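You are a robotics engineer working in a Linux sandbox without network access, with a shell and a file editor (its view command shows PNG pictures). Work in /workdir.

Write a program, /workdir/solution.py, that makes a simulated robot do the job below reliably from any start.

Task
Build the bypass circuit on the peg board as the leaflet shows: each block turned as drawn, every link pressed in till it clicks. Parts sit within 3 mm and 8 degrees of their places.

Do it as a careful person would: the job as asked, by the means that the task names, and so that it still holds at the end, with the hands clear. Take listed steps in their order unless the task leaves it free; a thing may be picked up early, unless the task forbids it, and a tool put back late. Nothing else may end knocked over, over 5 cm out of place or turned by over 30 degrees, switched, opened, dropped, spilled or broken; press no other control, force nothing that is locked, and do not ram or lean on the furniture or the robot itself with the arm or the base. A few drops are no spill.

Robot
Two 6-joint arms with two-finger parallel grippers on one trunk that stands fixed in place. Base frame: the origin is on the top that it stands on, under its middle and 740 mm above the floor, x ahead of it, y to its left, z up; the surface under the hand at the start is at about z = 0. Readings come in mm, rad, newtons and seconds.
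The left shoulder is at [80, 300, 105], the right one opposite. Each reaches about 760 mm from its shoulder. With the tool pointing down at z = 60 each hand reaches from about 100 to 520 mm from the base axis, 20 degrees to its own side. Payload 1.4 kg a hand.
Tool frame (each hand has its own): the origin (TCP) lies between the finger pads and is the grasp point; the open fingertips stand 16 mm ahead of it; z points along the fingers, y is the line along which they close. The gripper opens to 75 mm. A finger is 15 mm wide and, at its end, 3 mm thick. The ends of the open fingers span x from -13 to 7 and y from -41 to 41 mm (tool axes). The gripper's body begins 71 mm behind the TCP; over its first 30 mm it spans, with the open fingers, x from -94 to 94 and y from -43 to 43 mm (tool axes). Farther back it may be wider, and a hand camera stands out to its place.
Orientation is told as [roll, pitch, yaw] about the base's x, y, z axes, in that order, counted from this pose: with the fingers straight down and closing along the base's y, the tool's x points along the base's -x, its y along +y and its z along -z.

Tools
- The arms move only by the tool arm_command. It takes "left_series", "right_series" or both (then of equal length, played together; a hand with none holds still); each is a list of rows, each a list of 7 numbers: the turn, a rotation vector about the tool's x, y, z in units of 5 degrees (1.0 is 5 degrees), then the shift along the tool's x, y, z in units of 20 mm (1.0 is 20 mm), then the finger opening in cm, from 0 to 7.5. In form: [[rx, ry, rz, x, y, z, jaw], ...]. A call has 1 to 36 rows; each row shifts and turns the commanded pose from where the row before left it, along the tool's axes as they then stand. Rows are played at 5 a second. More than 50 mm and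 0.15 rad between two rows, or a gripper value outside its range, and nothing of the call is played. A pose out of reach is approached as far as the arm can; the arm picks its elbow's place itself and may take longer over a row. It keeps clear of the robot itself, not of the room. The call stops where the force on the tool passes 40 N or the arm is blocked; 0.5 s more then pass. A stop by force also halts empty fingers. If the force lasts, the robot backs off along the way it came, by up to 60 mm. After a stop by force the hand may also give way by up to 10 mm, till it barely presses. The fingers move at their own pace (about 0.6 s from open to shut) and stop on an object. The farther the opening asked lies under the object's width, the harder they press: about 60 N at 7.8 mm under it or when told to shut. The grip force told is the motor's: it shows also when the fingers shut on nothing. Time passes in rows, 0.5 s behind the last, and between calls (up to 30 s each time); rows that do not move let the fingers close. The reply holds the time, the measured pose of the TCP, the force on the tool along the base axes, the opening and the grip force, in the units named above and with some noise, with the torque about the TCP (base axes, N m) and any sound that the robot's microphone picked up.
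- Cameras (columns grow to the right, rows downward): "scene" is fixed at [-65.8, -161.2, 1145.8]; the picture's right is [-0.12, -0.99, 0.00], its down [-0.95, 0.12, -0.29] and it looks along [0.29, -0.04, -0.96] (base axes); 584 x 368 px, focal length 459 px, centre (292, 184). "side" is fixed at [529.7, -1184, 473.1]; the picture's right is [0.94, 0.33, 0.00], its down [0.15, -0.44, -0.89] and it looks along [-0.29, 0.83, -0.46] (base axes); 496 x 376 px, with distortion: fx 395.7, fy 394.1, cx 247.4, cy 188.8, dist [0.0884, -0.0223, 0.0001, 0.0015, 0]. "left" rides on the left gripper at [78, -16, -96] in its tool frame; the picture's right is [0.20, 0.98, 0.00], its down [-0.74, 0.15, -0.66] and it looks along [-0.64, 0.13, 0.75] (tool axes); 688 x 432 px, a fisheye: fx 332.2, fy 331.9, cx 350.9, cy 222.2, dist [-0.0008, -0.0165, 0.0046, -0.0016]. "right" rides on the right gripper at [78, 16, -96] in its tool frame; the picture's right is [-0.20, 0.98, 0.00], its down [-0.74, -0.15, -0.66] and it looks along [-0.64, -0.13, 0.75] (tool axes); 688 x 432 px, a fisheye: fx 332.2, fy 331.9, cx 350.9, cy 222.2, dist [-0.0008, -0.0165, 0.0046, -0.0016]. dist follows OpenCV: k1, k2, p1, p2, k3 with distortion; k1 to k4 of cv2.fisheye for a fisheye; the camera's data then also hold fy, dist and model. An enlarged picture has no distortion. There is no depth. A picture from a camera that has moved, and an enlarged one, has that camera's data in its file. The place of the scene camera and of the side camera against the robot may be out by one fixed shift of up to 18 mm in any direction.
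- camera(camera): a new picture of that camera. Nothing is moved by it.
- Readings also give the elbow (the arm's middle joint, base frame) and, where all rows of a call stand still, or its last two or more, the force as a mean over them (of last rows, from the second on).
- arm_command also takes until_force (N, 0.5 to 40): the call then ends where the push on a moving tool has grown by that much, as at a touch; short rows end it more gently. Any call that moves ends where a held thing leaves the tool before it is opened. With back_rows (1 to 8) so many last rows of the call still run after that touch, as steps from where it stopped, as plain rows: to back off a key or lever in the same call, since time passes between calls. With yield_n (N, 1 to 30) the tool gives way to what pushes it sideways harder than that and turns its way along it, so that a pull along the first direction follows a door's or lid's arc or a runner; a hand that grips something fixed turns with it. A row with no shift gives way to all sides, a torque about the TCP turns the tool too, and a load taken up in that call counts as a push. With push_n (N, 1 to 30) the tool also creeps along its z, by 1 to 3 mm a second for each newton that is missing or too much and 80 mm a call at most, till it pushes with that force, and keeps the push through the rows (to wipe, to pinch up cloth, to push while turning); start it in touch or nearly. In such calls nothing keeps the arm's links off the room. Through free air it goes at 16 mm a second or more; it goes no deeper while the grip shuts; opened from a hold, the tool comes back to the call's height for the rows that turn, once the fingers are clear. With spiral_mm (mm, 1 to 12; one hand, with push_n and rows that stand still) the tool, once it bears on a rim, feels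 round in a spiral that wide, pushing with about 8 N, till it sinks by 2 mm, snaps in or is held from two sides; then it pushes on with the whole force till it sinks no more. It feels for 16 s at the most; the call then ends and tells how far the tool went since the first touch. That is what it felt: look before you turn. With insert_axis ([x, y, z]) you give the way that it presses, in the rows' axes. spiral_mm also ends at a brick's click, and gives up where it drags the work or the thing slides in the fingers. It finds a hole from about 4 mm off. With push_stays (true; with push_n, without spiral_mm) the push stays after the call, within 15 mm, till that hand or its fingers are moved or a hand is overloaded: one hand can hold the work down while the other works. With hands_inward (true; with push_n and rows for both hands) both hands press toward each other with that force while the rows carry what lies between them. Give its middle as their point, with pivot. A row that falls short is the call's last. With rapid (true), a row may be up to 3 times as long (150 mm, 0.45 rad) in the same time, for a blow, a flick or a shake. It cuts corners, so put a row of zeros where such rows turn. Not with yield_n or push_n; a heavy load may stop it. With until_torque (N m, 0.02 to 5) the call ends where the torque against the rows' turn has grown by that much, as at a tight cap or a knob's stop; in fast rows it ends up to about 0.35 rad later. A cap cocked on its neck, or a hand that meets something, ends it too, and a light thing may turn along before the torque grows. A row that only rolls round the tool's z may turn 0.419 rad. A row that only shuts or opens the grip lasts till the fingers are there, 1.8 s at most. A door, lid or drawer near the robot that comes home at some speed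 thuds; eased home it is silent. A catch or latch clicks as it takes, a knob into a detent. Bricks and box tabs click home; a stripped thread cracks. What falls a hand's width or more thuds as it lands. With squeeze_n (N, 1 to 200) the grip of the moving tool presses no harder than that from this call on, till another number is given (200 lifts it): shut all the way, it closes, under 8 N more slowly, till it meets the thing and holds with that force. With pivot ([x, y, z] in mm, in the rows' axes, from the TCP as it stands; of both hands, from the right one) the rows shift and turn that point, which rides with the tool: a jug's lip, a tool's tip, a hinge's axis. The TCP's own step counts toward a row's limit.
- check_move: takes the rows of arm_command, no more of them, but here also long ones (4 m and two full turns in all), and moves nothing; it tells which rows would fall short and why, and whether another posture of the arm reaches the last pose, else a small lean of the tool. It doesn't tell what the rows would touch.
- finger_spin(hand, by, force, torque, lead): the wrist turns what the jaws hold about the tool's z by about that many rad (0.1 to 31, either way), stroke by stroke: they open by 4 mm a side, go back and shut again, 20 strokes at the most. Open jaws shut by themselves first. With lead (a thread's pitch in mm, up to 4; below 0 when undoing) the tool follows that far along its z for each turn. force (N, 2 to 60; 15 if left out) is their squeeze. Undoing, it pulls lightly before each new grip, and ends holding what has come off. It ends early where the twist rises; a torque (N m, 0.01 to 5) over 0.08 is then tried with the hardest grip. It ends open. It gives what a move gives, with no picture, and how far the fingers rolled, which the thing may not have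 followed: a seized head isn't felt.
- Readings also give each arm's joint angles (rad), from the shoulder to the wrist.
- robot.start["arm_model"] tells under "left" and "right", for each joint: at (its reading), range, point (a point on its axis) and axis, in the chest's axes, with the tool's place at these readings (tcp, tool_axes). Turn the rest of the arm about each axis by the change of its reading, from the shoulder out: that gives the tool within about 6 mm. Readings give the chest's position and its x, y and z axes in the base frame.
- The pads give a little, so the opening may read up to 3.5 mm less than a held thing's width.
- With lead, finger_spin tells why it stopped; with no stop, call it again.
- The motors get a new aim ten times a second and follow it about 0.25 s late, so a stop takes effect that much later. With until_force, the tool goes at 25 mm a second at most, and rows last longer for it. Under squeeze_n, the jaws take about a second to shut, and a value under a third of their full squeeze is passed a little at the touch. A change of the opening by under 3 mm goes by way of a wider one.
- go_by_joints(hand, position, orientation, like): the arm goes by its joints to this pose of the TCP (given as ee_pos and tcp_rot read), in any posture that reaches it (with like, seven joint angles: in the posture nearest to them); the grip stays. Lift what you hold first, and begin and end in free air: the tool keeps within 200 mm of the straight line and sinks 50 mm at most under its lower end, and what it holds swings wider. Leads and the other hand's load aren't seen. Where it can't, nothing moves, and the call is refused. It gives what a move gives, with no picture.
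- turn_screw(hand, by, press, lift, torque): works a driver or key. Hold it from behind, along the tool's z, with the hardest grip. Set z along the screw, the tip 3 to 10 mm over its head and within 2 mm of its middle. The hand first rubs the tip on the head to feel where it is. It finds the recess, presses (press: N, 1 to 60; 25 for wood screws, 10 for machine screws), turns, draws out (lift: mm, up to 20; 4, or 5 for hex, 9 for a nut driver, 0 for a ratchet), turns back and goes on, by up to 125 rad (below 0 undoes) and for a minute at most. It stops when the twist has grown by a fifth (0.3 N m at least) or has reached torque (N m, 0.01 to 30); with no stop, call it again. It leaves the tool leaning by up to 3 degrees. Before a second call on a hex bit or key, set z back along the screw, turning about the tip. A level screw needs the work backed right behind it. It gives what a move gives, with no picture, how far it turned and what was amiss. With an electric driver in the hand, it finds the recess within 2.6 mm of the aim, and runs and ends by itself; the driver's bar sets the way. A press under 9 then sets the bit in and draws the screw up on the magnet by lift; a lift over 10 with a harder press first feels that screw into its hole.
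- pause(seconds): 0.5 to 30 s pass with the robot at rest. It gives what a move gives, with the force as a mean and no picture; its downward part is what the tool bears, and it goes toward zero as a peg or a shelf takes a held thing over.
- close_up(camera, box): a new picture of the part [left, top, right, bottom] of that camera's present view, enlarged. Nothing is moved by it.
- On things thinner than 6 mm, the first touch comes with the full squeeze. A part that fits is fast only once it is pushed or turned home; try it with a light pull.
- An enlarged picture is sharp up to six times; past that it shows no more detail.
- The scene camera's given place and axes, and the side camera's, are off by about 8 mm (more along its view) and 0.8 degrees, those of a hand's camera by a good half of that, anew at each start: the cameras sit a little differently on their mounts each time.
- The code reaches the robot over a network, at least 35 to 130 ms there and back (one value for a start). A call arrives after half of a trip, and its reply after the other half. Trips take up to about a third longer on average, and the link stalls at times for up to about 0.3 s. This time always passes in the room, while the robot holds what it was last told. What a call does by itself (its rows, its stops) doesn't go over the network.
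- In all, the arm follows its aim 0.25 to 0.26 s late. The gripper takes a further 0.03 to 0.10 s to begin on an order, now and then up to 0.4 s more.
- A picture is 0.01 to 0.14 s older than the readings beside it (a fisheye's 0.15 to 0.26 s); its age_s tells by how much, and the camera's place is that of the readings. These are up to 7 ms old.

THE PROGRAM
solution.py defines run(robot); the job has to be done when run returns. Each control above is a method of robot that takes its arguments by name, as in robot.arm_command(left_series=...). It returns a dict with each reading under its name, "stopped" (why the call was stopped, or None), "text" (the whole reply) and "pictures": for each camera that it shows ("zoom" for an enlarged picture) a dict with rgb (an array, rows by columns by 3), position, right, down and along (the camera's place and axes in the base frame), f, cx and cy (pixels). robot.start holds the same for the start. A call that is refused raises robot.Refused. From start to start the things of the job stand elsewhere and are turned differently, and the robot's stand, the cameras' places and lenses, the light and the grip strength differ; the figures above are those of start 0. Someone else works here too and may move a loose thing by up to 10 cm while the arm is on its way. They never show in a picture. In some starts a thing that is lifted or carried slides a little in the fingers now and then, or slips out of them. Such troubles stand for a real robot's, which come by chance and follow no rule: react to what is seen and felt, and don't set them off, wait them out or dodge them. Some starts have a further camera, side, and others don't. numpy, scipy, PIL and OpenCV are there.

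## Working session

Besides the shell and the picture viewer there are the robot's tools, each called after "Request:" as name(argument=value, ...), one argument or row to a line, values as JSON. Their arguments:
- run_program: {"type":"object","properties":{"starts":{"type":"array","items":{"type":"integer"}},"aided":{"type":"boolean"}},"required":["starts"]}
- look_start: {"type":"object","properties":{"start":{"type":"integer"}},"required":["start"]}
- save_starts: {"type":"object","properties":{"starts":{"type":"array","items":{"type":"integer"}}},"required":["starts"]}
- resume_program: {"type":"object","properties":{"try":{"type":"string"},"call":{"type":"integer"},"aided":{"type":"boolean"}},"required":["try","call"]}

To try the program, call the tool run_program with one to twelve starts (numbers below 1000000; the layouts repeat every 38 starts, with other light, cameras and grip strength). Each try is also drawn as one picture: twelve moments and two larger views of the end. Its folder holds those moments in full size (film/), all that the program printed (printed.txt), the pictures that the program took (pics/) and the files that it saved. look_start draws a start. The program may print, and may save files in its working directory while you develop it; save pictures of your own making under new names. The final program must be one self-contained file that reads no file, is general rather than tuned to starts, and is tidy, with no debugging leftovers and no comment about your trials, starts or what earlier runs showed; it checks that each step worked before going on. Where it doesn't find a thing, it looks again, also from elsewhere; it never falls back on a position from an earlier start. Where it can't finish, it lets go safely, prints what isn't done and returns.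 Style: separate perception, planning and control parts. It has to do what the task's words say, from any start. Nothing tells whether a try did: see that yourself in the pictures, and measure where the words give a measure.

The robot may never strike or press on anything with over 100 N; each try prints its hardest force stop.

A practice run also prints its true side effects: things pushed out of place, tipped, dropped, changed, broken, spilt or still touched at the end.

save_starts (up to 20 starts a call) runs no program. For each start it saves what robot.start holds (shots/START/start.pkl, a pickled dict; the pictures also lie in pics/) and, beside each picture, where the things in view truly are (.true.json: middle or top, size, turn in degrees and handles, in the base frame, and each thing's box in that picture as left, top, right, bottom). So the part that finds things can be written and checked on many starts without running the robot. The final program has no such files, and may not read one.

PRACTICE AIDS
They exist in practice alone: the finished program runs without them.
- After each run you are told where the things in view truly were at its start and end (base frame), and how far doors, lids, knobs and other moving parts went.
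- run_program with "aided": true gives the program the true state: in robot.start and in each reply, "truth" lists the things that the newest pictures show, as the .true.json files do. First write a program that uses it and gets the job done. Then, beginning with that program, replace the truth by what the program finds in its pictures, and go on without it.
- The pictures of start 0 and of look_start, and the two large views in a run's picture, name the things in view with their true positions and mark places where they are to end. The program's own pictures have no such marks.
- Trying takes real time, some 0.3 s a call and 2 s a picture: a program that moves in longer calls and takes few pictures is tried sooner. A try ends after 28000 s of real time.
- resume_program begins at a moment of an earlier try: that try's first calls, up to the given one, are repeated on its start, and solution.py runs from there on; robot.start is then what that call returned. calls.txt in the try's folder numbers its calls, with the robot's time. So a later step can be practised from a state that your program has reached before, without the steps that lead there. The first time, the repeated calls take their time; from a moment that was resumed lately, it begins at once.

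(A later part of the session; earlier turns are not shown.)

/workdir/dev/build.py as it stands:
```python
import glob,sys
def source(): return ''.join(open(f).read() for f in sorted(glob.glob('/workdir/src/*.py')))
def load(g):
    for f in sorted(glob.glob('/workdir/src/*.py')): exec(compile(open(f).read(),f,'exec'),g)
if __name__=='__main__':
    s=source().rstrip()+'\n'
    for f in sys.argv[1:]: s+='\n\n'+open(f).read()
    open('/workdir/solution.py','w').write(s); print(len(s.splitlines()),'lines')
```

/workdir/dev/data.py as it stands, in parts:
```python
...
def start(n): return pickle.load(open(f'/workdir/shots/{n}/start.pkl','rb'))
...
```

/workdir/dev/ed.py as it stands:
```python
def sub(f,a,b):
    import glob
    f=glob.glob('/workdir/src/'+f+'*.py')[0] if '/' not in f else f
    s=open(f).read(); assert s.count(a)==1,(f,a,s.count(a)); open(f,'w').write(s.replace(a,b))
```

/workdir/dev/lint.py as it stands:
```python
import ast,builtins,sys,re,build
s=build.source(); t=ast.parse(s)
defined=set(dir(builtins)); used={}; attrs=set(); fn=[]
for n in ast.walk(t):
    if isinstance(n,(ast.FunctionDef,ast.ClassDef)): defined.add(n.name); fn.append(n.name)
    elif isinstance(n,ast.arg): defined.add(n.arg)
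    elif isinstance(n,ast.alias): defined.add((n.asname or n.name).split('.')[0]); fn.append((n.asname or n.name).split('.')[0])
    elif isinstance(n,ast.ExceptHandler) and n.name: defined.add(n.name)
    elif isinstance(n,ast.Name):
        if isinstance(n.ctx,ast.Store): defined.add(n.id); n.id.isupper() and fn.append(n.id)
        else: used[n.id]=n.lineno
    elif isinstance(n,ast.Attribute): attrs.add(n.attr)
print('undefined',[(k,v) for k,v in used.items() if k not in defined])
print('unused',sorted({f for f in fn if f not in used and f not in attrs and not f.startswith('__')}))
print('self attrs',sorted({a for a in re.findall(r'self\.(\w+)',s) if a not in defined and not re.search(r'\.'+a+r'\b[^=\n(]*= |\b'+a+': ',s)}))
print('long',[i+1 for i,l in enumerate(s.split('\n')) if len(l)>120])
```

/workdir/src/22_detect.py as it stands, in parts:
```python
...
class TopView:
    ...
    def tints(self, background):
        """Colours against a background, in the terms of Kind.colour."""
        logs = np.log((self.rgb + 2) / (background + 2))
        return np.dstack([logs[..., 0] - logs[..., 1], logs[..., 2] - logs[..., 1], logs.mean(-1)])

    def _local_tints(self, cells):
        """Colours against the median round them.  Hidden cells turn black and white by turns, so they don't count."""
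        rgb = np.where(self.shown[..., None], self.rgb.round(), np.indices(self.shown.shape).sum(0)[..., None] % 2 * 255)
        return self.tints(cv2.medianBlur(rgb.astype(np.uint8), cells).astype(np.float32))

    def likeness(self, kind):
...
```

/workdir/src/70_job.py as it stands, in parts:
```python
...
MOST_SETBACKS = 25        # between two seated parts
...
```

```bash
cd /workdir/src && cat 68_handler.py 70_job.py
```

```text
# ======================================================================
# Control: picking, passing on and seating
# ======================================================================

WRIST_GIVE = 0.2          # mm for each newton, which the readings don't show
ENTERED = 4.5             # a part that is less high above its place is on its peg or in its holes


class Handler(Scout):
    """The moves of the hands on the parts."""

    def pick(self, arm, plan):
        """Take a part from the hover posture above it."""
        part, target = plan.part, plan.part.pose @ plan.grasp.entry
        arm.jaw = plan.grasp.span + 2 * plan.care.gap
        arm.approach(target, target[:3, 2], (24, 12, 5, 1.5, 0))
        arm.grip(part, plan.grasp)
        self.layout.loose.remove(part)
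        arm.line(backed(target, HOVER), 8.0)

    def set_down(self, arm, place):
        part = arm.part
        self.see_load(arm, arm.picture())
        target = place @ arm.grasp.pose
        for height in (20, 10, 4, -1.0):
            if arm.advance(target, DOWNWARD, height):
                break
        part.pose, part.doubt, part.misses = place, TOUCHED_DOUBT, []
        self.layout.loose.append(part)
        arm.release(8.0)
        arm.line(lifted(target, HOVER), 8.0)

    def let_go(self, arm):
        """Lower the held part onto whatever is under it, and leave it there."""
        with contextlib.suppress(Trouble):
            if arm.tool[2, 2] > -0.85:
                self.travel(arm, raised(arm.joints, 130, 0.4, 1.0))
            height = apply(arm.load[0].pose, arm.part.kind.bounds.corners)[:, 2].min()
            arm.line(lifted(arm.tool, -height), 4.0, force=TOUCH)
        self.lose(replace(arm.part, pose=arm.load[0].pose))
        arm.release(8.0)
        arm.line(backed(arm.tool, HOVER), 8.0)

    def hand_over(self, giver, delivery):
        """Pass the held part to the other hand, in which it is upright when that points down."""
        taker, part, taken = self.arms[-giver.side], giver.part, delivery.taken
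        self.travel(giver, giver.posture.joints_for(delivery.target @ giver.grasp.pose, -0.1))
        self.see_load(giver, giver.picture())
        place = giver.load[0].pose
        taker.jaw = taken.width + 2 * MEETING_GAP
        self.travel(taker, taker.posture.joints_for(backed(place @ taken.pose, MEETING_RUN), -0.1), 32.0)
        fingers = [body for arm in (giver, taker) for body in gripper_blockers(arm.tool, arm.opening, 0.5)]
        offered = fit_offered(*taker.two_views(giver.load[0], taker.picture()), fingers, part.kind, place)
        target = offered @ taken.pose @ shift(0, 0, 3.5 * (giver.deliveries > 1))
        taker.approach(target, target[:3, 2], (25, 12, 5, 1.5, 0))
        taker.grip(replace(part, pose=offered), taken)
        taker.part.pose = shift(*place[:2, 3], 0)
        giver.release(MEETING_GAP)
        giver.line(backed(giver.tool, MEETING_RUN), 8.0)

    def sight(self, arm, in_board, amendment):
        """Come down over the slot; gives the tool's pose that seats the held part."""
        target = planned = self.layout.board @ in_board @ arm.grasp.pose @ amendment
        for _ in range(3):
            arm.approach(target, DOWNWARD, (26, 19))
            picture = arm.picture()
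            self.see_load(arm, picture)
            board = self.see_board(arm, picture)
            former = target
            target = (self.layout.board if board is None else board) @ in_board @ arm.grasp.pose @ amendment
            if pose_gap(planned, target)[1] > 10 * DEG:
                raise Trouble(f"the {arm.part.kind.name} swung in the {arm.name} hand")
            distance, angle = pose_gap(former, target)
            if distance < 4 and angle < 4 * DEG:
                break
            arm.line(lifted(target, 32), 6.0)
        return target

    @staticmethod
    def line_up(arm, target):
        """Creep down till the held part is just above its peg or its holes, and again if it isn't true to them."""
        for run_up in ((), (23.0, 19.0), (23.0, 19.0)):
            if run_up:
                arm.line(lifted(target, 29), 6.0)
            for aim in (*run_up, 16.0, 13.5, 11.8, 10.5, 9.5):
                touched = arm.advance(target, DOWNWARD, aim)
                height, miss = arm.load_error(target)
                if touched or height < (12.5 if miss < 0.7 else 9.5):
                    break
            if miss < (1.2 if arm.part.kind.is_link else 1.7):
                return

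    def press(self, arm, target):
        """Press the held part down step by step, but not once it slides aside or stands firm.

        Gives None when it is home, which a link tells by a click, or else the height at which it got stuck.
        """
        clicks, is_link = self.rig.clicks, arm.part.kind.is_link
        arm.line(lifted(target, 3.0), 1.4, force=TOUCH)
        for steps in itertools.count():
            reading, miss = arm.load_error(target)
            height = reading + WRIST_GIVE * max(0.0, arm.push)
            if self.rig.clicks > clicks or (not is_link and reading < 1.0):
                return None
            has_entered = height < ENTERED
            most_miss, most_push, most_steps = (3.0, 26.0, 7) if has_entered else (1.8 if is_link else 3.0, 14.5, 4)
            if miss > most_miss or arm.push > most_push or steps >= most_steps:
                return None if has_entered and not is_link else height
            arm.line(lifted(arm.tool, -3.0) if has_entered else lifted(target, reading - 3.0), 1.6, force=28.0)

    def seat(self, arm, slot, in_board):
        """Put the held part into its slot, a link at last also a little to either end; tells whether it went in."""
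        amendment = np.eye(4)
        for lengthwise in np.array([0.0, 0.0, 2.0, -2.0]) * slot.kind.is_link:
            target = self.sight(arm, in_board @ shift(lengthwise, 0, 0), amendment)
            self.line_up(arm, target)
            height = self.press(arm, target)
            if height is None:
                self.layout.filled.append(slot)
                arm.release(6.5)
            elif slot.kind.is_link:
                amendment = amendment @ depth_amendment(arm.tool, arm.camera, height - PIN_LENGTH)
            arm.line(lifted(target, HOVER), 7.0)
            if height is None or height < ENTERED:
                return height is None
        return False

    def steady(self):
        """After a trouble, see what the hands hold and back them off; gives the parts that fell, where they were."""
        fallen = []
        for arm in sorted(self.arms.values(), key=lambda arm: arm.part is not None):
            arm.set_jaw(arm.jaw)
            if arm.part and arm.opening < 2:
                fallen.append(replace(arm.part, pose=arm.load[0].pose))
                arm.part = None
            if arm.part:
                arm.grasp = replace(arm.grasp, width=arm.opening)
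            elif arm.jaw == 0:
                arm.release(6.0)
            if arm.posture.clearance(self.room(arm), arm.joints, 5.0) < 5:
                with contextlib.suppress(Trouble):
                    arm.line(backed(arm.tool, 28), 7.0)
        return fallen


# ======================================================================
# Control: the job
# ======================================================================

MOST_ATTEMPTS = 10        # on one part
MOST_SETBACKS = 25        # between two seated parts


class Job(Handler):
    """Fetches the parts one by one and seats them, step by step as the leaflet has it."""

    def open_slots(self):
        """The open slots of the first step that has any."""
        slots = [slot for slot in SLOTS if slot not in self.layout.filled]
        return [slot for slot in slots if slot.step == slots[0].step]

    def planner(self, part, slots, care):
        return Planner(self.layout, part, slots, {side: arm.joints for side, arm in self.arms.items()}, care)

    def choose(self, parts, sides=(1, -1)):
        """The best plan for one of the parts and one of the hands, or None."""
        def cost(plan):
            return plan.cost + plan.part.attempts + max(0.0, 130 - plan.part.score) / 10

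        for care, direct_only in itertools.product(CARES, (True, False)):
            planners = (self.planner(part, self.open_slots(), care) for part in parts)
            plans = filter(None, (planner.plan(sides, direct_only) for planner in planners))
            if plan := min(plans if direct_only else itertools.islice(plans, 2), key=cost, default=None):
                return plan
        return None

    def candidates(self):
        """The loose parts that lie in the way of the open slots, or else those that belong into them."""
        slots, parts = self.open_slots(), [part for part in self.layout.loose if part.attempts < MOST_ATTEMPTS]
        room = Room([Body(slot.kind.berth, self.layout.board @ slot.pose) for slot in slots])
        in_the_way = [part for part in parts if room.clearance([part.body], 0.0) < 0]
        return sorted(in_the_way or [part for part in parts if any(slot.kind is part.kind for slot in slots)],
                      key=lambda part: (part.attempts, -part.score))

    def look_closely(self, plan, keeps_hand):
        """Go to the hover posture of a plan and see the part from there; gives a fresh plan for it."""
        arm, part = self.arms[plan.side], plan.part
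        self.park(self.arms[-arm.side])
        arm.jaw = looking_width(plan.grasp)
        self.travel(arm, plan.hover)
        picture = arm.picture()
        if self.layout.is_on_board(part):
            self.see_board(arm, picture)
        is_seen = part in self.see_parts(arm, picture, part.centre, 100)
        is_hidden = self.layout.share_shown(part, (picture, arm.camera), self.screens(arm)) < 0.8
        is_known = part in self.layout.loose and part.doubt <= HAND_DOUBT
        if not is_seen and not (is_hidden and is_known):
            self.lose(part)
            raise Trouble(f"the {part.kind.name} isn't where it was")
        fresh = (keeps_hand and self.choose([part], [arm.side])) or self.choose([part])
        if fresh is None:
            raise Trouble(f"no grasp was found on the {part.kind.name}")
        return fresh

    def fetch(self, parts):
        """Pick up one of the parts, after a close look at it."""
        if (plan := self.choose(parts)) is None:
            parts[0].attempts += 4
            parts[0].misses.clear()
            self.chores.append(functools.partial(self.inspect, parts[0].centre, parts[0].kind))
            raise Trouble(f"there is no way to take the {parts[0].kind.name}")
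        plan.part.attempts += 1
        try:
            for looks_left in (2, 1, 0):
                arm, plan = self.arms[plan.side], self.look_closely(plan, looks_left < 2)
                distance, angle = pose_gap(arm.tool, forward(plan.side, plan.hover))
                is_in_place = distance < 15 and angle < 10 * DEG
                if plan.side == arm.side and (is_in_place or not looks_left):
                    if not is_in_place:
                        self.travel(arm, plan.hover)
                    return self.pick(arm, plan)
            raise Trouble(f"neither hand is sure of the {plan.part.kind.name}")
        except Trouble:
            plan.part.misses.append(plan.part.pose @ plan.grasp.entry)
            plan.part.doubt = max(plan.part.doubt, TOUCHED_DOUBT)
            raise

    def deliver(self, arm):
        """Bring the held part into a slot, onto the table or into the other hand; after two failures, put it down."""
        part, other = arm.part, self.arms[-arm.side]
        arm.deliveries += 1
        if arm.deliveries > 4:
            self.let_go(arm)
            return
        self.park(other)
        self.see_load(arm, arm.picture())
        hopeful = arm.deliveries <= 2
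        planners = (self.planner(part, self.open_slots() * hopeful, care) for care in CARES[:3])
        delivery = next(filter(None, (planner.delivery(arm.side, arm.grasp, hopeful) for planner in planners)), None)
        if delivery is None:
            raise Trouble(f"there is no place for the {part.kind.name} as it is held")
        if delivery.taken:
            self.hand_over(arm, delivery)
            other.deliveries = 0 if part.kind.is_link else 2   # a block's print has to be seen on the table first
            return
        self.travel(arm, arm.posture.joints_for(lifted(delivery.target @ arm.grasp.pose, HOVER), -0.1))
        if delivery.slot is None:
            self.set_down(arm, delivery.target)
        elif self.seat(arm, delivery.slot, inverse(self.layout.board) @ delivery.target):
            arm.set_jaw(75)
            self.check([delivery.slot], [(arm, arm.picture())])
        else:
            arm.deliveries = 2
            self.chores.extend([self.check_all, functools.partial(self.inspect, delivery.target[:3, 3])])
            raise Trouble(f"the {delivery.slot} didn't go in")

    def check(self, slots, pictures=()):
        """Make sure that these slots hold their parts; one that doesn't is open again."""
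        for slot in self.misfits(slots, pictures) if slots else ():
            print(f"The {slot} doesn't sit right.")
            self.layout.filled.remove(slot)
            self.lose(Part(slot.kind, self.layout.board @ slot.pose, score=200.0))

    def check_all(self):
        self.check(self.layout.uncovered())

    def next_action(self, search):
        """What to do next, or None if there is nothing left to do or to try."""
        for arm in self.arms.values():
            if arm.part:
                return functools.partial(self.deliver, arm)
        if self.chores:
            return self.chores.popleft()
        if not self.open_slots():
            return None
        if parts := self.candidates():
            return functools.partial(self.fetch, parts)
        for part in self.layout.loose:
            part.attempts = max(0, part.attempts - 1)
        return next(search, None)

    def build(self):
        most_filled, setbacks, search = -1, 0, None
        while setbacks < MOST_SETBACKS:
            if len(self.layout.filled) > most_filled:
                most_filled, setbacks = len(self.layout.filled), 0
                search = self.search({slot.kind for slot in self.open_slots()})
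                if most_filled in (sum(not slot.kind.is_link for slot in SLOTS), len(SLOTS)):
                    self.chores.append(self.check_all)
            if (action := self.next_action(search)) is None:
                return
            try:
                action()
                setbacks += 0.1
            except Trouble as trouble:
                print(f"Trouble: {trouble}.")
                setbacks += 1
                for part in self.steady():
                    self.lose(part)

    def finish(self):
        """Leave the hands empty and clear, and tell how far the job got."""
        for arm in self.arms.values():
            with contextlib.suppress(Trouble):
                if arm.part:
                    self.let_go(arm)
                self.park(arm)
        undone = [str(slot) for slot in SLOTS if slot not in self.layout.filled]
        print("Not done: " + "; ".join(undone) + "." if undone else "The circuit is built.")


def run(robot):
    job = Job(Rig(robot))
    try:
        job.set_up()
        job.build()
    except Trouble as trouble:
        print(f"Giving up: {trouble}.")
    finally:
        job.finish()
```

```bash
cd /workdir/dev && export OMP_NUM_THREADS=1 && cat trace.py | sed -n 1,200p | grep -n "LIMIT\|clock" ; python3 - <<'EOF'
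from ed import sub
sub('22', '''        rgb = np.where(self.shown[..., None], self.rgb.round(), np.indices(self.shown.shape).sum(0)[..., None] % 2 * 255)
        return self.tints(cv2.medianBlur(rgb.astype(np.uint8), cells).astype(np.float32))
''', '''        chequer = np.indices(self.shown.shape).sum(0) % 2 * 255
        rgb = np.where(self.shown[..., None], self.rgb.round(), chequer[..., None])
        return self.tints(cv2.medianBlur(rgb.astype(np.uint8), cells).astype(np.float32))
''')
sub('70', '''MOST_SETBACKS = 25        # between two seated parts
''', '''MOST_SETBACKS = 25        # between two seated parts
MOST_SECONDS = 6000       # for the whole job
''')
sub('70', '''        while setbacks < MOST_SETBACKS:
''', '''        while setbacks < MOST_SETBACKS and self.rig.reply["clock"] < MOST_SECONDS:
''')
EOF
python3 build.py trace.py && python3 lint.py; python3 - <<'EOF'
import pickle
s=pickle.load(open('/workdir/shots/0/start.pkl','rb'))
print([k for k in s], s['clock'])
EOF
```

```text
4:OUT=open('out.txt','w'); LOG=[]; T0=time.time(); ST={'calls':0,'pics':0,'clock':0,'depth':0}
5:def P(*a): print('%4d %4.0f'%(ST['calls'],ST['clock']),' '*ST['depth'],*a,file=OUT,flush=True)
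18:LIMIT=2700
20:    if time.time()-T0>LIMIT and not ST.get('up'): ST['up']=1; Job.finish=lambda j:print('TIME UP',len(j.layout.filled)); raise TimeUp()
22:    ST['calls']+=1; ST['clock']=r.get('clock',ST['clock'])
2679 lines
undefined []
unused ['run']
self attrs []
long []
['stopped', 'text', 'clock', 'left_ee_pos', 'left_tcp_rot', 'left_ft_force', 'left_torque', 'left_grip_width', 'left_grasp_force', 'left_joint angles', 'left_elbow', 'right_ee_pos', 'right_tcp_rot', 'right_ft_force', 'right_torque', 'right_grip_width', 'right_grasp_force', 'right_joint angles', 'right_elbow', 'chest position', 'chest axes', 'pictures', 'arm_model'] 0.0
```

Request:
run_program(
  starts=[39,42,44,50,51,52,54,56],
  aided=true,
)

```text
start 39: the program ran to its end; ended at 1467 s after 885 calls; force stops 0; side effects: none; picture: runs/030_start39/film.png
truly, at the start (base frame, mm): inlet block middle [193.0, 249.0, 9.0], turned -162.0 degrees; outlet block middle [75.0, 468.0, 9.0], turned -83.0 degrees; tee block middle [437.0, 435.0, 9.0], turned -163.0 degrees; tee block middle [265.0, 650.0, 9.0], turned 141.0 degrees; coil block middle [323.0, 530.0, 9.0], turned 43.0 degrees; sensor block middle [177.0, 323.0, 9.0], turned -22.0 degrees; elbow block middle [361.0, 436.0, 9.0], turned 104.0 degrees; elbow block middle [145.0, 587.0, 9.0], turned 179.0 degrees; elbow block middle [195.0, 466.0, 9.0], turned 16.0 degrees; elbow block middle [383.0, 634.0, 9.0], turned 69.0 degrees; short link middle [293.0, 100.0, 9.0], turned 35.0 degrees; short link middle [176.0, -98.0, 9.0], turned -173.0 degrees; short link middle [348.0, -206.0, 9.0], turned 57.0 degrees; short link middle [413.0, -155.0, 9.0], turned -92.0 degrees; short link middle [187.0,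 16.0, 9.0], turned -31.0 degrees; short link middle [585.0, 11.0, 9.0], turned -105.0 degrees
truly, at the end (base frame, mm): inlet block middle [360.0, 340.0, 21.0], turned -90.0 degrees; outlet block middle [360.0, 220.0, 21.0], turned -89.0 degrees; tee block middle [360.0, 280.0, 21.0], turned -89.0 degrees; tee block middle [360.0, 160.0, 21.0], turned -90.0 degrees; coil block middle [432.0, 220.0, 21.0], turned 90.0 degrees; sensor block middle [288.0, 220.0, 21.0], turned -89.0 degrees; elbow block middle [288.0, 160.0, 21.0], turned 0.0 degrees; elbow block middle [432.0, 160.0, 21.0], turned 90.0 degrees; elbow block middle [288.0, 280.0, 21.0], turned -90.0 degrees; elbow block middle [432.0, 280.0, 21.0], turned 180.0 degrees; short link middle [360.0, 190.0, 32.0], turned 90.0 degrees; short link middle [288.0, 250.0, 32.0], turned -90.0 degrees; short link middle [432.0, 250.0, 32.0], turned 90.0 degrees; short link middle [432.0, 190.0, 32.0], turned -90.0 degrees; short link middle [288.0, 190.0, 32.0], turned -90.0 degrees; short link middle [360.0, 310.0, 32.0], turned -90.0 degrees
Trouble: the coil block slipped in the left hand.
The circuit is built.

start 42: the program ran to its end; ended at 1253 s after 840 calls; force stops 0; side effects: none; picture: runs/030_start42/film.png
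truly, at the start (base frame, mm): inlet block middle [216.0, -312.0, 9.0], turned 7.0 degrees; outlet block middle [381.0, -123.0, 9.0], turned -78.0 degrees; tee block middle [202.0, -197.0, 9.0], turned 107.0 degrees; tee block middle [285.0, -174.0, 9.0], turned -160.0 degrees; coil block middle [48.0, -164.0, 9.0], turned 139.0 degrees; sensor block middle [335.0, 21.0, 9.0], turned 39.0 degrees; elbow block middle [68.0, -86.0, 9.0], turned 25.0 degrees; elbow block middle [132.0, 64.0, 9.0], turned 81.0 degrees; elbow block middle [315.0, -61.0, 9.0], turned 61.0 degrees; elbow block middle [516.0, -77.0, 9.0], turned 100.0 degrees; short link middle [346.0, -801.0, 9.0], turned 86.0 degrees; short link middle [112.0, -464.0, 9.0], turned 81.0 degrees; short link middle [559.0, -683.0, 9.0], turned -2.0 degrees; short link middle [141.0, -398.0, 9.0], turned -122.0 degrees; short link middle [189.0, -523.0, 9.0], turned 66.0 degrees; short link middle [109.0, -573.0, 9.0], turned 76.0 degrees
truly, at the end (base frame, mm): inlet block middle [360.0, -260.0, 21.0], turned -90.0 degrees; outlet block middle [360.0, -380.0, 21.0], turned -90.0 degrees; tee block middle [360.0, -440.0, 21.0], turned -90.0 degrees; tee block middle [360.0, -320.0, 21.0], turned -90.0 degrees; coil block middle [432.0, -380.0, 21.0], turned 90.0 degrees; sensor block middle [288.0, -380.0, 21.0], turned -90.0 degrees; elbow block middle [432.0, -320.0, 21.0], turned -180.0 degrees; elbow block middle [288.0, -320.0, 21.0], turned -90.0 degrees; elbow block middle [288.0, -440.0, 21.0], turned 0.0 degrees; elbow block middle [432.0, -440.0, 21.0], turned 90.0 degrees; short link middle [288.0, -410.0, 32.0], turned 90.0 degrees; short link middle [288.0, -350.0, 32.0], turned 90.0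 degrees; short link middle [360.0, -410.0, 32.0], turned -90.0 degrees; short link middle [432.0, -350.0, 32.0], turned -90.0 degrees; short link middle [432.0, -410.0, 32.0], turned 90.0 degrees; short link middle [360.0, -290.0, 32.0], turned -90.0 degrees
Trouble: the right arm fell short.
The circuit is built.

start 44: the program ran to its end; ended at 1490 s after 919 calls; force stops 0; side effects: none; picture: runs/030_start44/film.png
truly, at the start (base frame, mm): inlet block middle [378.0, 224.0, 9.0], turned -133.0 degrees; outlet block middle [581.0, 4.0, 9.0], turned -159.0 degrees; tee block middle [196.0, -14.0, 9.0], turned 13.0 degrees; tee block middle [365.0, -33.0, 9.0], turned 50.0 degrees; coil block middle [102.0, -181.0, 9.0], turned -151.0 degrees; sensor block middle [440.0, -82.0, 9.0], turned 79.0 degrees; elbow block middle [87.0, 8.0, 9.0], turned 37.0 degrees; elbow block middle [470.0, 45.0, 9.0], turned 8.0 degrees; elbow block middle [275.0, -80.0, 9.0], turned 5.0 degrees; elbow block middle [124.0, 100.0, 9.0], turned -131.0 degrees; short link middle [274.0, -398.0, 9.0], turned -56.0 degrees; short link middle [196.0, -278.0, 9.0], turned 4.0 degrees; short link middle [334.0, -677.0, 9.0], turned -127.0 degrees; short link middle [181.0, -638.0, 9.0], turned 28.0 degrees; short link middle [285.0, -621.0, 11.0], turned -116.0 degrees; short link middle [497.0, -441.0, 9.0], turned 0.0 degrees
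truly, at the end (base frame, mm): inlet block middle [360.0, -160.0, 21.0], turned -90.0 degrees; outlet block middle [360.0, -280.0, 21.0], turned -91.0 degrees; tee block middle [360.0, -220.0, 21.0], turned -90.0 degrees; tee block middle [360.0, -340.0, 21.0], turned -90.0 degrees; coil block middle [432.0, -280.0, 21.0], turned -90.0 degrees; sensor block middle [288.0, -280.0, 21.0], turned 90.0 degrees; elbow block middle [432.0, -340.0, 21.0], turned 90.0 degrees; elbow block middle [288.0, -220.0, 21.0], turned -90.0 degrees; elbow block middle [288.0, -340.0, 21.0], turned 0.0 degrees; elbow block middle [432.0, -220.0, 21.0], turned -180.0 degrees; short link middle [432.0, -310.0, 32.0], turned 90.0 degrees; short link middle [360.0, -190.0, 32.0], turned 90.0 degrees; short link middle [432.0, -250.0, 32.0], turned -90.0 degrees; short link middle [288.0, -310.0, 32.0], turned -90.0 degrees; short link middle [360.0, -310.0, 32.0], turned -90.0 degrees; short link middle [288.0, -250.0, 32.0], turned 90.0 degrees
Trouble: the inlet block slipped in the right hand.
Trouble: the coil block slipped in the right hand.
The circuit is built.

start 50: the program ran to its end; ended at 1623 s after 974 calls; force stops 0; side effects: none; picture: runs/030_start50/film.png
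truly, at the start (base frame, mm): inlet block middle [33.0, 108.0, 9.0], turned -130.0 degrees; outlet block middle [385.0, 277.0, 9.0], turned 59.0 degrees; tee block middle [279.0, 143.0, 9.0], turned -159.0 degrees; tee block middle [526.0, 159.0, 9.0], turned 9.0 degrees; coil block middle [118.0, 51.0, 9.0], turned 136.0 degrees; sensor block middle [401.0, 153.0, 9.0], turned -83.0 degrees; elbow block middle [366.0, 85.0, 9.0], turned -43.0 degrees; elbow block middle [535.0, 252.0, 9.0], turned -11.0 degrees; elbow block middle [261.0, 273.0, 9.0], turned -172.0 degrees; elbow block middle [481.0, 83.0, 9.0], turned 112.0 degrees; short link middle [134.0, -36.0, 9.0], turned 8.0 degrees; short link middle [497.0, -425.0, 9.0], turned 95.0 degrees; short link middle [204.0, -203.0, 9.0], turned -12.0 degrees; short link middle [287.0, -264.0, 9.0], turned -16.0 degrees; short link middle [517.0, -504.0, 9.0], turned -91.0 degrees; short link middle [120.0, -219.0, 9.0], turned -63.0 degrees
truly, at the end (base frame, mm): inlet block middle [360.0, -10.0, 21.0], turned -90.0 degrees; outlet block middle [360.0, -130.0, 21.0], turned -90.0 degrees; tee block middle [360.0, -70.0, 21.0], turned -90.0 degrees; tee block middle [360.0, -190.0, 21.0], turned -90.0 degrees; coil block middle [432.0, -130.0, 21.0], turned 89.0 degrees; sensor block middle [288.0, -130.0, 21.0], turned -90.0 degrees; elbow block middle [288.0, -70.0, 21.0], turned -90.0 degrees; elbow block middle [288.0, -190.0, 21.0], turned -1.0 degrees; elbow block middle [432.0, -70.0, 21.0], turned -180.0 degrees; elbow block middle [432.0, -190.0, 21.0], turned 90.0 degrees; short link middle [360.0, -160.0, 32.0], turned 90.0 degrees; short link middle [432.0, -100.0, 32.0], turned -89.0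 degrees; short link middle [288.0, -160.0, 32.0], turned 90.0 degrees; short link middle [288.0, -100.0, 32.0], turned 91.0 degrees; short link middle [432.0, -160.0, 32.0], turned 90.0 degrees; short link middle [360.0, -40.0, 32.0], turned -90.0 degrees
The circuit is built.

start 51: the program ran to its end; ended at 1467 s after 899 calls; force stops 0; side effects: none; picture: runs/030_start51/film.png
truly, at the start (base frame, mm): inlet block middle [419.0, -72.0, 9.0], turned -148.0 degrees; outlet block middle [624.0, 83.0, 9.0], turned 141.0 degrees; tee block middle [222.0, -374.0, 9.0], turned -146.0 degrees; tee block middle [93.0, -50.0, 9.0], turned -89.0 degrees; coil block middle [282.0, -78.0, 9.0], turned -145.0 degrees; sensor block middle [436.0, 5.0, 9.0], turned -1.0 degrees; elbow block middle [199.0, -34.0, 9.0], turned 40.0 degrees; elbow block middle [205.0, -148.0, 9.0], turned 178.0 degrees; elbow block middle [372.0, 233.0, 9.0], turned -90.0 degrees; elbow block middle [514.0, 58.0, 9.0], turned 1.0 degrees; short link middle [215.0, -288.0, 9.0], turned 82.0 degrees; short link middle [149.0, -328.0, 9.0], turned -112.0 degrees; short link middle [308.0, -670.0, 9.0], turned 134.0 degrees; short link middle [202.0, -515.0, 9.0], turned 76.0 degrees; short link middle [448.0, -651.0, 9.0], turned 17.0 degrees; short link middle [110.0, -516.0, 9.0], turned 147.0 degrees
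truly, at the end (base frame, mm): inlet block middle [360.0, -160.0, 21.0], turned -90.0 degrees; outlet block middle [360.0, -280.0, 21.0], turned -89.0 degrees; tee block middle [360.0, -220.0, 21.0], turned -90.0 degrees; tee block middle [360.0, -340.0, 21.0], turned -90.0 degrees; coil block middle [432.0, -280.0, 21.0], turned -90.0 degrees; sensor block middle [288.0, -280.0, 21.0], turned -90.0 degrees; elbow block middle [288.0, -340.0, 21.0], turned 0.0 degrees; elbow block middle [432.0, -220.0, 21.0], turned -180.0 degrees; elbow block middle [288.0, -220.0, 21.0], turned -90.0 degrees; elbow block middle [432.0, -340.0, 21.0], turned 89.0 degrees; short link middle [360.0, -190.0, 32.0], turned 90.0 degrees; short link middle [432.0, -310.0, 32.0], turned -90.0 degrees; short link middle [432.0, -250.0, 32.0], turned -91.0 degrees; short link middle [288.0, -250.0, 32.0], turned -91.0 degrees; short link middle [360.0, -310.0, 32.0], turned -90.0 degrees; short link middle [288.0, -310.0, 32.0], turned -90.0 degrees
Trouble: the tee block slipped in the right hand.
Trouble: the outlet block slipped in the right hand.
The circuit is built.

start 52: the program ran to its end; ended at 1518 s after 961 calls; force stops 0; side effects: none; picture: runs/030_start52/film.png
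truly, at the start (base frame, mm): inlet block middle [302.0, 11.0, 9.0], turned -56.0 degrees; outlet block middle [415.0, 139.0, 9.0], turned -82.0 degrees; tee block middle [197.0, -359.0, 9.0], turned -83.0 degrees; tee block middle [558.0, 47.0, 9.0], turned -122.0 degrees; coil block middle [226.0, 15.0, 9.0], turned -100.0 degrees; sensor block middle [491.0, -27.0, 9.0], turned 16.0 degrees; elbow block middle [280.0, 172.0, 9.0], turned 134.0 degrees; elbow block middle [407.0, 44.0, 9.0], turned -103.0 degrees; elbow block middle [291.0, -58.0, 9.0], turned 70.0 degrees; elbow block middle [221.0, -103.0, 9.0], turned -9.0 degrees; short link middle [432.0, -628.0, 9.0], turned -166.0 degrees; short link middle [292.0, -710.0, 9.0], turned -153.0 degrees; short link middle [198.0, -206.0, 9.0], turned 96.0 degrees; short link middle [527.0, -511.0, 9.0], turned -57.0 degrees; short link middle [324.0, -647.0, 9.0], turned -115.0 degrees; short link middle [488.0, -417.0, 9.0], turned 102.0 degrees
truly, at the end (base frame, mm): inlet block middle [360.0, -160.0, 21.0], turned -90.0 degrees; outlet block middle [360.0, -280.0, 21.0], turned -90.0 degrees; tee block middle [360.0, -340.0, 21.0], turned -90.0 degrees; tee block middle [360.0, -220.0, 21.0], turned -90.0 degrees; coil block middle [432.0, -280.0, 21.0], turned -90.0 degrees; sensor block middle [288.0, -280.0, 21.0], turned 90.0 degrees; elbow block middle [432.0, -340.0, 21.0], turned 90.0 degrees; elbow block middle [432.0, -220.0, 21.0], turned -180.0 degrees; elbow block middle [288.0, -340.0, 21.0], turned 0.0 degrees; elbow block middle [288.0, -220.0, 21.0], turned -90.0 degrees; short link middle [360.0, -310.0, 32.0], turned 90.0 degrees; short link middle [288.0, -250.0, 32.0], turned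 90.0 degrees; short link middle [360.0, -190.0, 32.0], turned 90.0 degrees; short link middle [432.0, -250.0, 32.0], turned 90.0 degrees; short link middle [288.0, -310.0, 32.0], turned 90.0 degrees; short link middle [432.0, -310.0, 32.0], turned -91.0 degrees
Trouble: the long link at (36, -90) on the board didn't go in.
Trouble: the long link isn't where it was.
Trouble: the long link isn't where it was.
The circuit is built.

start 54: the program ran to its end; ended at 1325 s after 885 calls; force stops 0; side effects: none; picture: runs/030_start54/film.png
truly, at the start (base frame, mm): inlet block middle [288.0, -44.0, 9.0], turned 162.0 degrees; outlet block middle [431.0, 98.0, 9.0], turned 18.0 degrees; tee block middle [279.0, 83.0, 9.0], turned 54.0 degrees; tee block middle [150.0, -211.0, 9.0], turned 142.0 degrees; coil block middle [191.0, -32.0, 9.0], turned -159.0 degrees; sensor block middle [500.0, -103.0, 9.0], turned -163.0 degrees; elbow block middle [111.0, -31.0, 9.0], turned 85.0 degrees; elbow block middle [107.0, 156.0, 9.0], turned -31.0 degrees; elbow block middle [535.0, 38.0, 9.0], turned -116.0 degrees; elbow block middle [266.0, 248.0, 9.0], turned 177.0 degrees; short link middle [578.0, -550.0, 9.0], turned 40.0 degrees; short link middle [418.0, -636.0, 9.0], turned 17.0 degrees; short link middle [238.0, -338.0, 11.0], turned -177.0 degrees; short link middle [511.0, -394.0, 9.0], turned -129.0 degrees; short link middle [306.0, -673.0, 9.0], turned 117.0 degrees; short link middle [138.0, -518.0, 9.0], turned 179.0 degrees
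truly, at the end (base frame, mm): inlet block middle [360.0, -160.0, 21.0], turned -90.0 degrees; outlet block middle [360.0, -280.0, 21.0], turned -89.0 degrees; tee block middle [360.0, -340.0, 21.0], turned -90.0 degrees; tee block middle [360.0, -220.0, 21.0], turned -90.0 degrees; coil block middle [432.0, -280.0, 21.0], turned -90.0 degrees; sensor block middle [288.0, -280.0, 21.0], turned -90.0 degrees; elbow block middle [432.0, -220.0, 21.0], turned -179.0 degrees; elbow block middle [288.0, -340.0, 21.0], turned 0.0 degrees; elbow block middle [288.0, -220.0, 21.0], turned -91.0 degrees; elbow block middle [432.0, -340.0, 21.0], turned 90.0 degrees; short link middle [432.0, -310.0, 32.0], turned 90.0 degrees; short link middle [432.0, -250.0, 32.0], turned -90.0 degrees; short link middle [288.0, -250.0, 32.0], turned -90.0 degrees; short link middle [360.0, -310.0, 32.0], turned 90.0 degrees; short link middle [288.0, -310.0, 32.0], turned 90.0 degrees; short link middle [360.0, -190.0, 32.0], turned -89.0 degrees
The circuit is built.

start 56: the program ran to its end; ended at 1220 s after 791 calls; force stops 0; side effects: none; picture: runs/030_start56/film.png
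truly, at the start (base frame, mm): inlet block middle [463.0, 109.0, 9.0], turned 81.0 degrees; outlet block middle [186.0, -143.0, 9.0], turned -97.0 degrees; tee block middle [187.0, -1.0, 9.0], turned 115.0 degrees; tee block middle [443.0, 37.0, 9.0], turned 82.0 degrees; coil block middle [231.0, 213.0, 9.0], turned 23.0 degrees; sensor block middle [435.0, -47.0, 9.0], turned -88.0 degrees; elbow block middle [342.0, 131.0, 9.0], turned 117.0 degrees; elbow block middle [532.0, -12.0, 9.0], turned 73.0 degrees; elbow block middle [264.0, -15.0, 9.0], turned 81.0 degrees; elbow block middle [336.0, 0.0, 9.0], turned 149.0 degrees; short link middle [213.0, -225.0, 9.0], turned -14.0 degrees; short link middle [117.0, -592.0, 9.0], turned 81.0 degrees; short link middle [442.0, -636.0, 9.0], turned -9.0 degrees; short link middle [489.0, -350.0, 9.0], turned 79.0 degrees; short link middle [193.0, -402.0, 9.0], turned -145.0 degrees; short link middle [324.0, -395.0, 9.0], turned 98.0 degrees
truly, at the end (base frame, mm): inlet block middle [360.0, -160.0, 21.0], turned -90.0 degrees; outlet block middle [360.0, -280.0, 21.0], turned -90.0 degrees; tee block middle [360.0, -220.0, 21.0], turned -90.0 degrees; tee block middle [360.0, -340.0, 21.0], turned -90.0 degrees; coil block middle [432.0, -280.0, 21.0], turned -90.0 degrees; sensor block middle [288.0, -280.0, 21.0], turned -90.0 degrees; elbow block middle [288.0, -220.0, 21.0], turned -90.0 degrees; elbow block middle [288.0, -340.0, 21.0], turned 0.0 degrees; elbow block middle [432.0, -340.0, 21.0], turned 90.0 degrees; elbow block middle [432.0, -220.0, 21.0], turned -180.0 degrees; short link middle [288.0, -310.0, 32.0], turned -89.0 degrees; short link middle [432.0, -310.0, 32.0], turned -90.0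 degrees; short link middle [360.0, -310.0, 32.0], turned -90.0 degrees; short link middle [360.0, -190.0, 32.0], turned -90.0 degrees; short link middle [288.0, -250.0, 32.0], turned -90.0 degrees; short link middle [432.0, -250.0, 32.0], turned 90.0 degrees
The circuit is built.
```

```bash
cd /workdir/dev && export OMP_NUM_THREADS=1; ls /workdir/runs/030_start52 | head -20; ls /workdir/runs/030_start52/film; grep -n "Trouble\|didn't\|isn't" /workdir/runs/030_start52/out.txt | head; grep -n "fell short" -B12 /workdir/runs/030_start42/out.txt | cut -c1-200 | head -40
```

```text
calls.txt
film
film.png
log.pkl
out.txt
p100.jpg
p110.png
p114.png
p123.png
p124.jpg
p130.png
p131.jpg
p142.png
p145.png
p154.png
p155.jpg
p160.png
p161.jpg
p172.png
p175.png
00_0s.png
01_40s.png
02_94s.png
03_167s.png
04_257s.png
05_356s.png
06_550s.png
07_758s.png
08_933s.png
09_1093s.png
10_1349s.png
11_1518s.png
164: 446  710  RECOVER the long link at (36, -90) on the board didn't go in [(73.0, array([-110.7,  489. ,  156.6])), (10.8, array([ 403.2, -335.3,   72.1]))]
181: 477  760  RECOVER the long link isn't where it was [(73.0, array([-110.7,  488.9,  156.6])), (56.0, array([ 128.7, -483.1,   59.9]))]
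254: 684 1053  RECOVER the long link isn't where it was [(73.0, array([-110.8,  489. ,  156.7])), (56.0, array([ 279.5, -389. ,   58.3]))]
117- 306  490   grip off [-0.2  0.5  0.2  1.4 -0.   0.3]
118- 311  494   load p310 39.2 new [-0.  -0.  -0.1 -0.3  0.1 -1.1]
119- 313  504  SEAT elbow block at (72, 30) on the board real 527
120- 318  508   load p317 39.2 m [-0.  0. -0. -0. -0. -0.]
121- 318  508   board p317 0.77 1803 [ 0.3 -0.2  0.2  0.   0.4  0. ] doubt [0.1 0.1 0.1 0.3 0.4 0.3]
122- 322  512   push from [-0.  -0.2 11.2] [-0.1  0.  -0.2] 
123- 325  516   pushed True [0.5 0.3 0.6] 5.8/0.2/1N 2.6/0.4/-1N 0.6/0.6/1N 
124- 330  522   board p330 0.78 2274 [-0.  -0.  -0.1 -0.2 -0.9  0.2] doubt [0.1 0.1 0.1 0.3 0.4 0.3]
125- 330  522  plan 1s 1 ('R', 'coi(46,-164,9 up 138 s178)', 'axis', 1, 'g2.0 c7.8 care2')
126- 333  536    ! short row 5 (row 5: the arm would meet the robot's body; short by 5.0 mm and 0.017 rad)
127- 334  537    ! short row 1 (row 1: the arm would meet the robot's body; short by 9.0 mm and 0.035 rad)
128- 335  538    ! short row 1 (row 1: the arm would meet the robot's body; short by 9.0 mm and 0.035 rad)
129: 335  538  RECOVER the right arm fell short [(75.1, array([-109.9,  488.9,  156.6])), (75.1, array([  30.2, -160.2,   73. ]))]
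```

View /workdir/runs/030_start52/film.png

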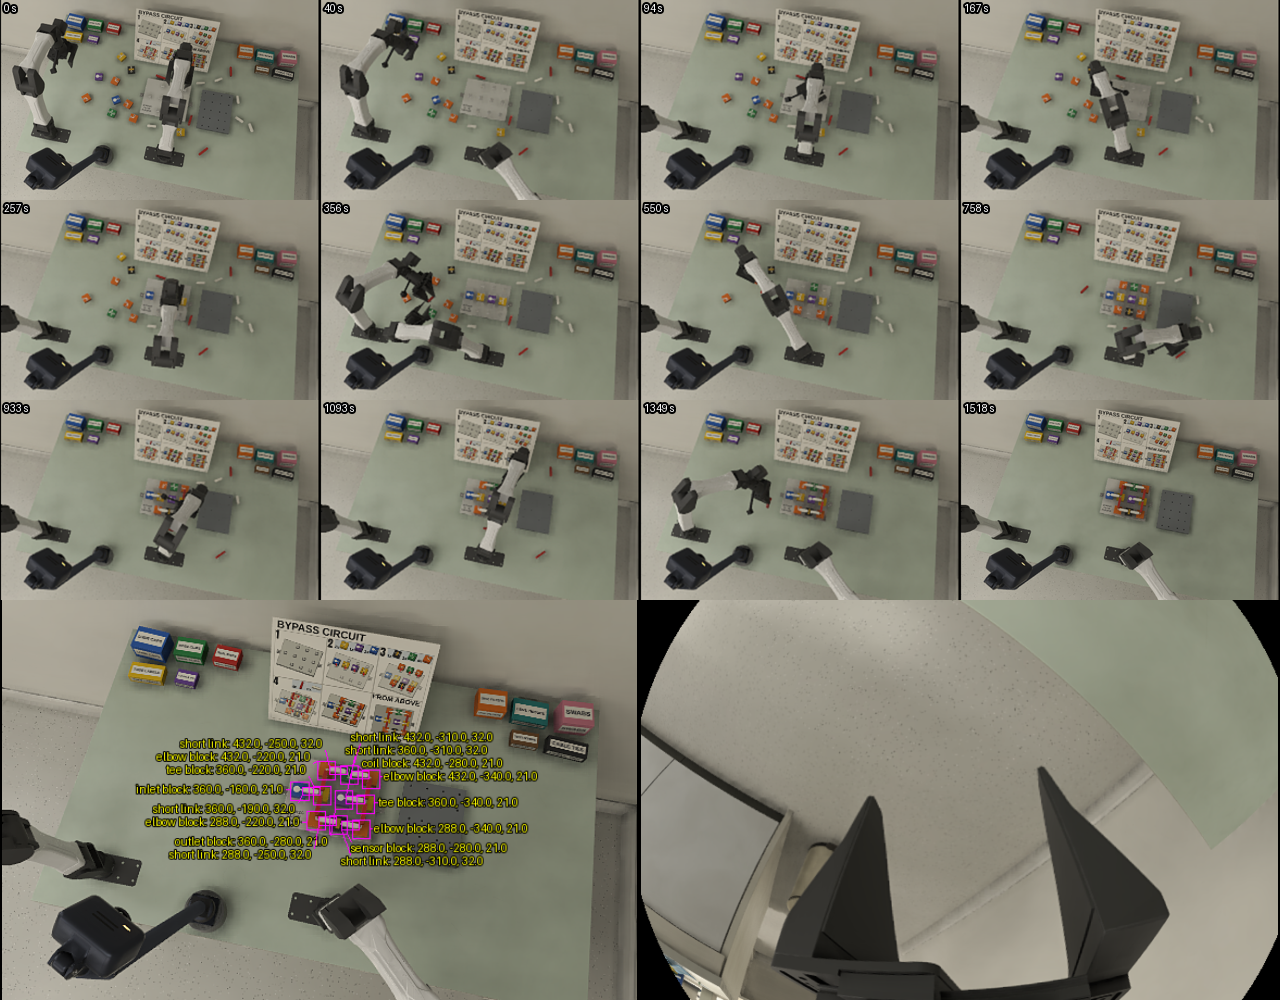

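```bash
cd /workdir/runs/030_start52; sed -n 148,184p out.txt | cut -c1-260; echo ...; sed -n 248,262p out.txt | cut -c1-260
```

```text
 409  659  CHECKALL
 412  663   board p412 0.76 2533 [ 0.   0.1  0.  -0.1 -0.1 -0. ] doubt [0.1 0.  0.  0.2 0.2 0.2]
 412  663   sits None inlet block at (0, 90) on the board
 412  663   sits None elbow block at (-72, -90) on the board
 415  668   board p415 0.75 2723 [-0.2  0.1 -0.1  0.1 -0.6 -0.2] doubt [0.1 0.1 0.1 0.3 0.2 0.2]
 415  668  plan 1s 10 ('R', 'lon(278,-392,7 up 172 s163)', 'axis', 1, 'g0.0 c0.9 care0')
 418  675   parts p418 2s lon(276,-391,12 lie 172 s162) lon(283,-394,2 up 172 s143)
 418  675  plan 0s 1 ('R', 'lon(276,-391,12 lie 172 s162)', 'axis', 2, 'g0.0 c8.8 care0')
 423  684   grip off [ 0.3  0.   0.   0.2 -1.  -0.5]
 428  688   ROLLED [-90.   -0.   -0.    0.  -12.5  12.5]
 428  688   load p427 10.8 new [-1.1 -3.4  0.3 -2.5  0.2  5.2]
 429  691  SEAT long link at (36, -90) on the board real 680
 434  695   load p433 10.8 m [-0.  0. -0.  0. -0.  0.]
 434  695   board p433 0.80 1857 [ 0.2  0.2  0.   0.2 -0.1 -0.3] doubt [0.1 0.  0.  0.2 0.2 0.2]
 438  699   push from [ 0.4 -0.5 10.2] [-0.  -0.2  0.2] 
 445  709   pushed False h2.4 [-3.3 -0.7 -3.5] 3.8/0.7/-1N 1.7/0.6/7N 0.5/0.6/13N -0.0/0.7/18N -1.0/0.9/20N -2.2/2.7/24N -3.5/3.4/29N 
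 446  710  RECOVER the long link at (36, -90) on the board didn't go in [(73.0, array([-110.7,  489. ,  156.6])), (10.8, array([ 403.2, -335.3,   72.1]))]
 451  714   load p450 10.8 m [ 1.1  0.9 -0.1 -0.5  0.1  0.4]
 452  719  SETDOWN [ 210. -290.    0.] up
 455  720   load p454 10.8 m [ 0.  0. -0. -0. -0. -0.]
 461  729  CHECKALL
 464  732   board p464 0.75 2390 [-0.2 -0.1 -0.   0.4 -0.1 -0.1] doubt [0.1 0.1 0.1 0.3 0.3 0.2]
 464  732   sits None inlet block at (0, 90) on the board
 464  732   sits None elbow block at (72, -90) on the board
 467  738   board p467 0.76 2660 [ 0.   0.1 -0.  -0.3  0.5  0.2] doubt [0.  0.  0.  0.2 0.2 0.2]
 467  738  INSPECT [ 403.3 -333.9   23. ]
 470  741   parts p470 2s sho(496,-411,13 up 103 s77)
 473  748   parts p473 3s lon(207,-290,3 down 88 s177) sho(497,-412,13 up 103 s77)
 473  748  plan 2s 11 ('R', 'lon(131,-484,12 up 138 s224)', 'axis', 1, 'g0.0 c1.4 care0')
 477  760   forget lon(131,-484,12 up 138 s224)
 477  760   parts p477 1s
 477  760  LOSE lon(131,-484,12 up 138 s224)
 477  760   forget lon(131,-484,12 up 138 s224)
 477  760  RECOVER the long link isn't where it was [(73.0, array([-110.7,  488.9,  156.6])), (56.0, array([ 128.7, -483.1,   59.9]))]
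 479  762  INSPECT [ 131.3 -484.2   12.4]
 482  764   parts p482 2s lon(135,-574,5 lie 135 s141)
 482  764  plan 1s 11 ('R', 'sho(204,-202,12 up 97 s131)', 'axis', 1, 'g0.5 c2.2 care0')
...
 676 1040   pushed True [ 0.5  0.7 -0.3] 6.7/1.5/5N 6.3/1.6/8N 4.9/1.7/13N -0.4/0.8/9N [0. 0. 0. 0. 0.]
 681 1046   board p681 0.85 2165 [-0.  -0.1 -0.   0.5 -0.3  0.1] doubt [0.1 0.  0.  0.2 0.2 0.2]
 681 1046  plan 0s 5 ('R', 'lon(283,-394,2 up 172 s143)', 'axis', 1, 'g2.0 c3.9 care0')
 684 1053   parts p684 2s
 684 1053  LOSE lon(283,-394,2 up 172 s143)
 684 1053   forget lon(283,-394,2 up 172 s143)
 684 1053  RECOVER the long link isn't where it was [(73.0, array([-110.8,  489. ,  156.7])), (56.0, array([ 279.5, -389. ,   58.3]))]
 686 1056  INSPECT [ 283.  -394.1    2.4]
 689 1059   parts p689 3s
 692 1066   parts p692 3s lon(209,-290,5 down 88 s233)
 692 1066  plan 0s 4 ('R', 'sho(497,-412,13 up 103 s77)', 'axis', 1, 'g0.5 c2.0 care0')
 696 1074   parts p696 2s sho(497,-411,13 up 103 s136)
 696 1074  plan 0s 1 ('R', 'sho(497,-411,13 up 103 s136)', 'axis', 1, 'g0.5 c1.5 care0')
 701 1083   grip off [-0.1  0.2  0.1  0.7  0.6 -0.1]
 706 1087   load p705 11.0 new [ 0.2 -0.7 -0.1 -0.4 -0.2 -0.4]
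```

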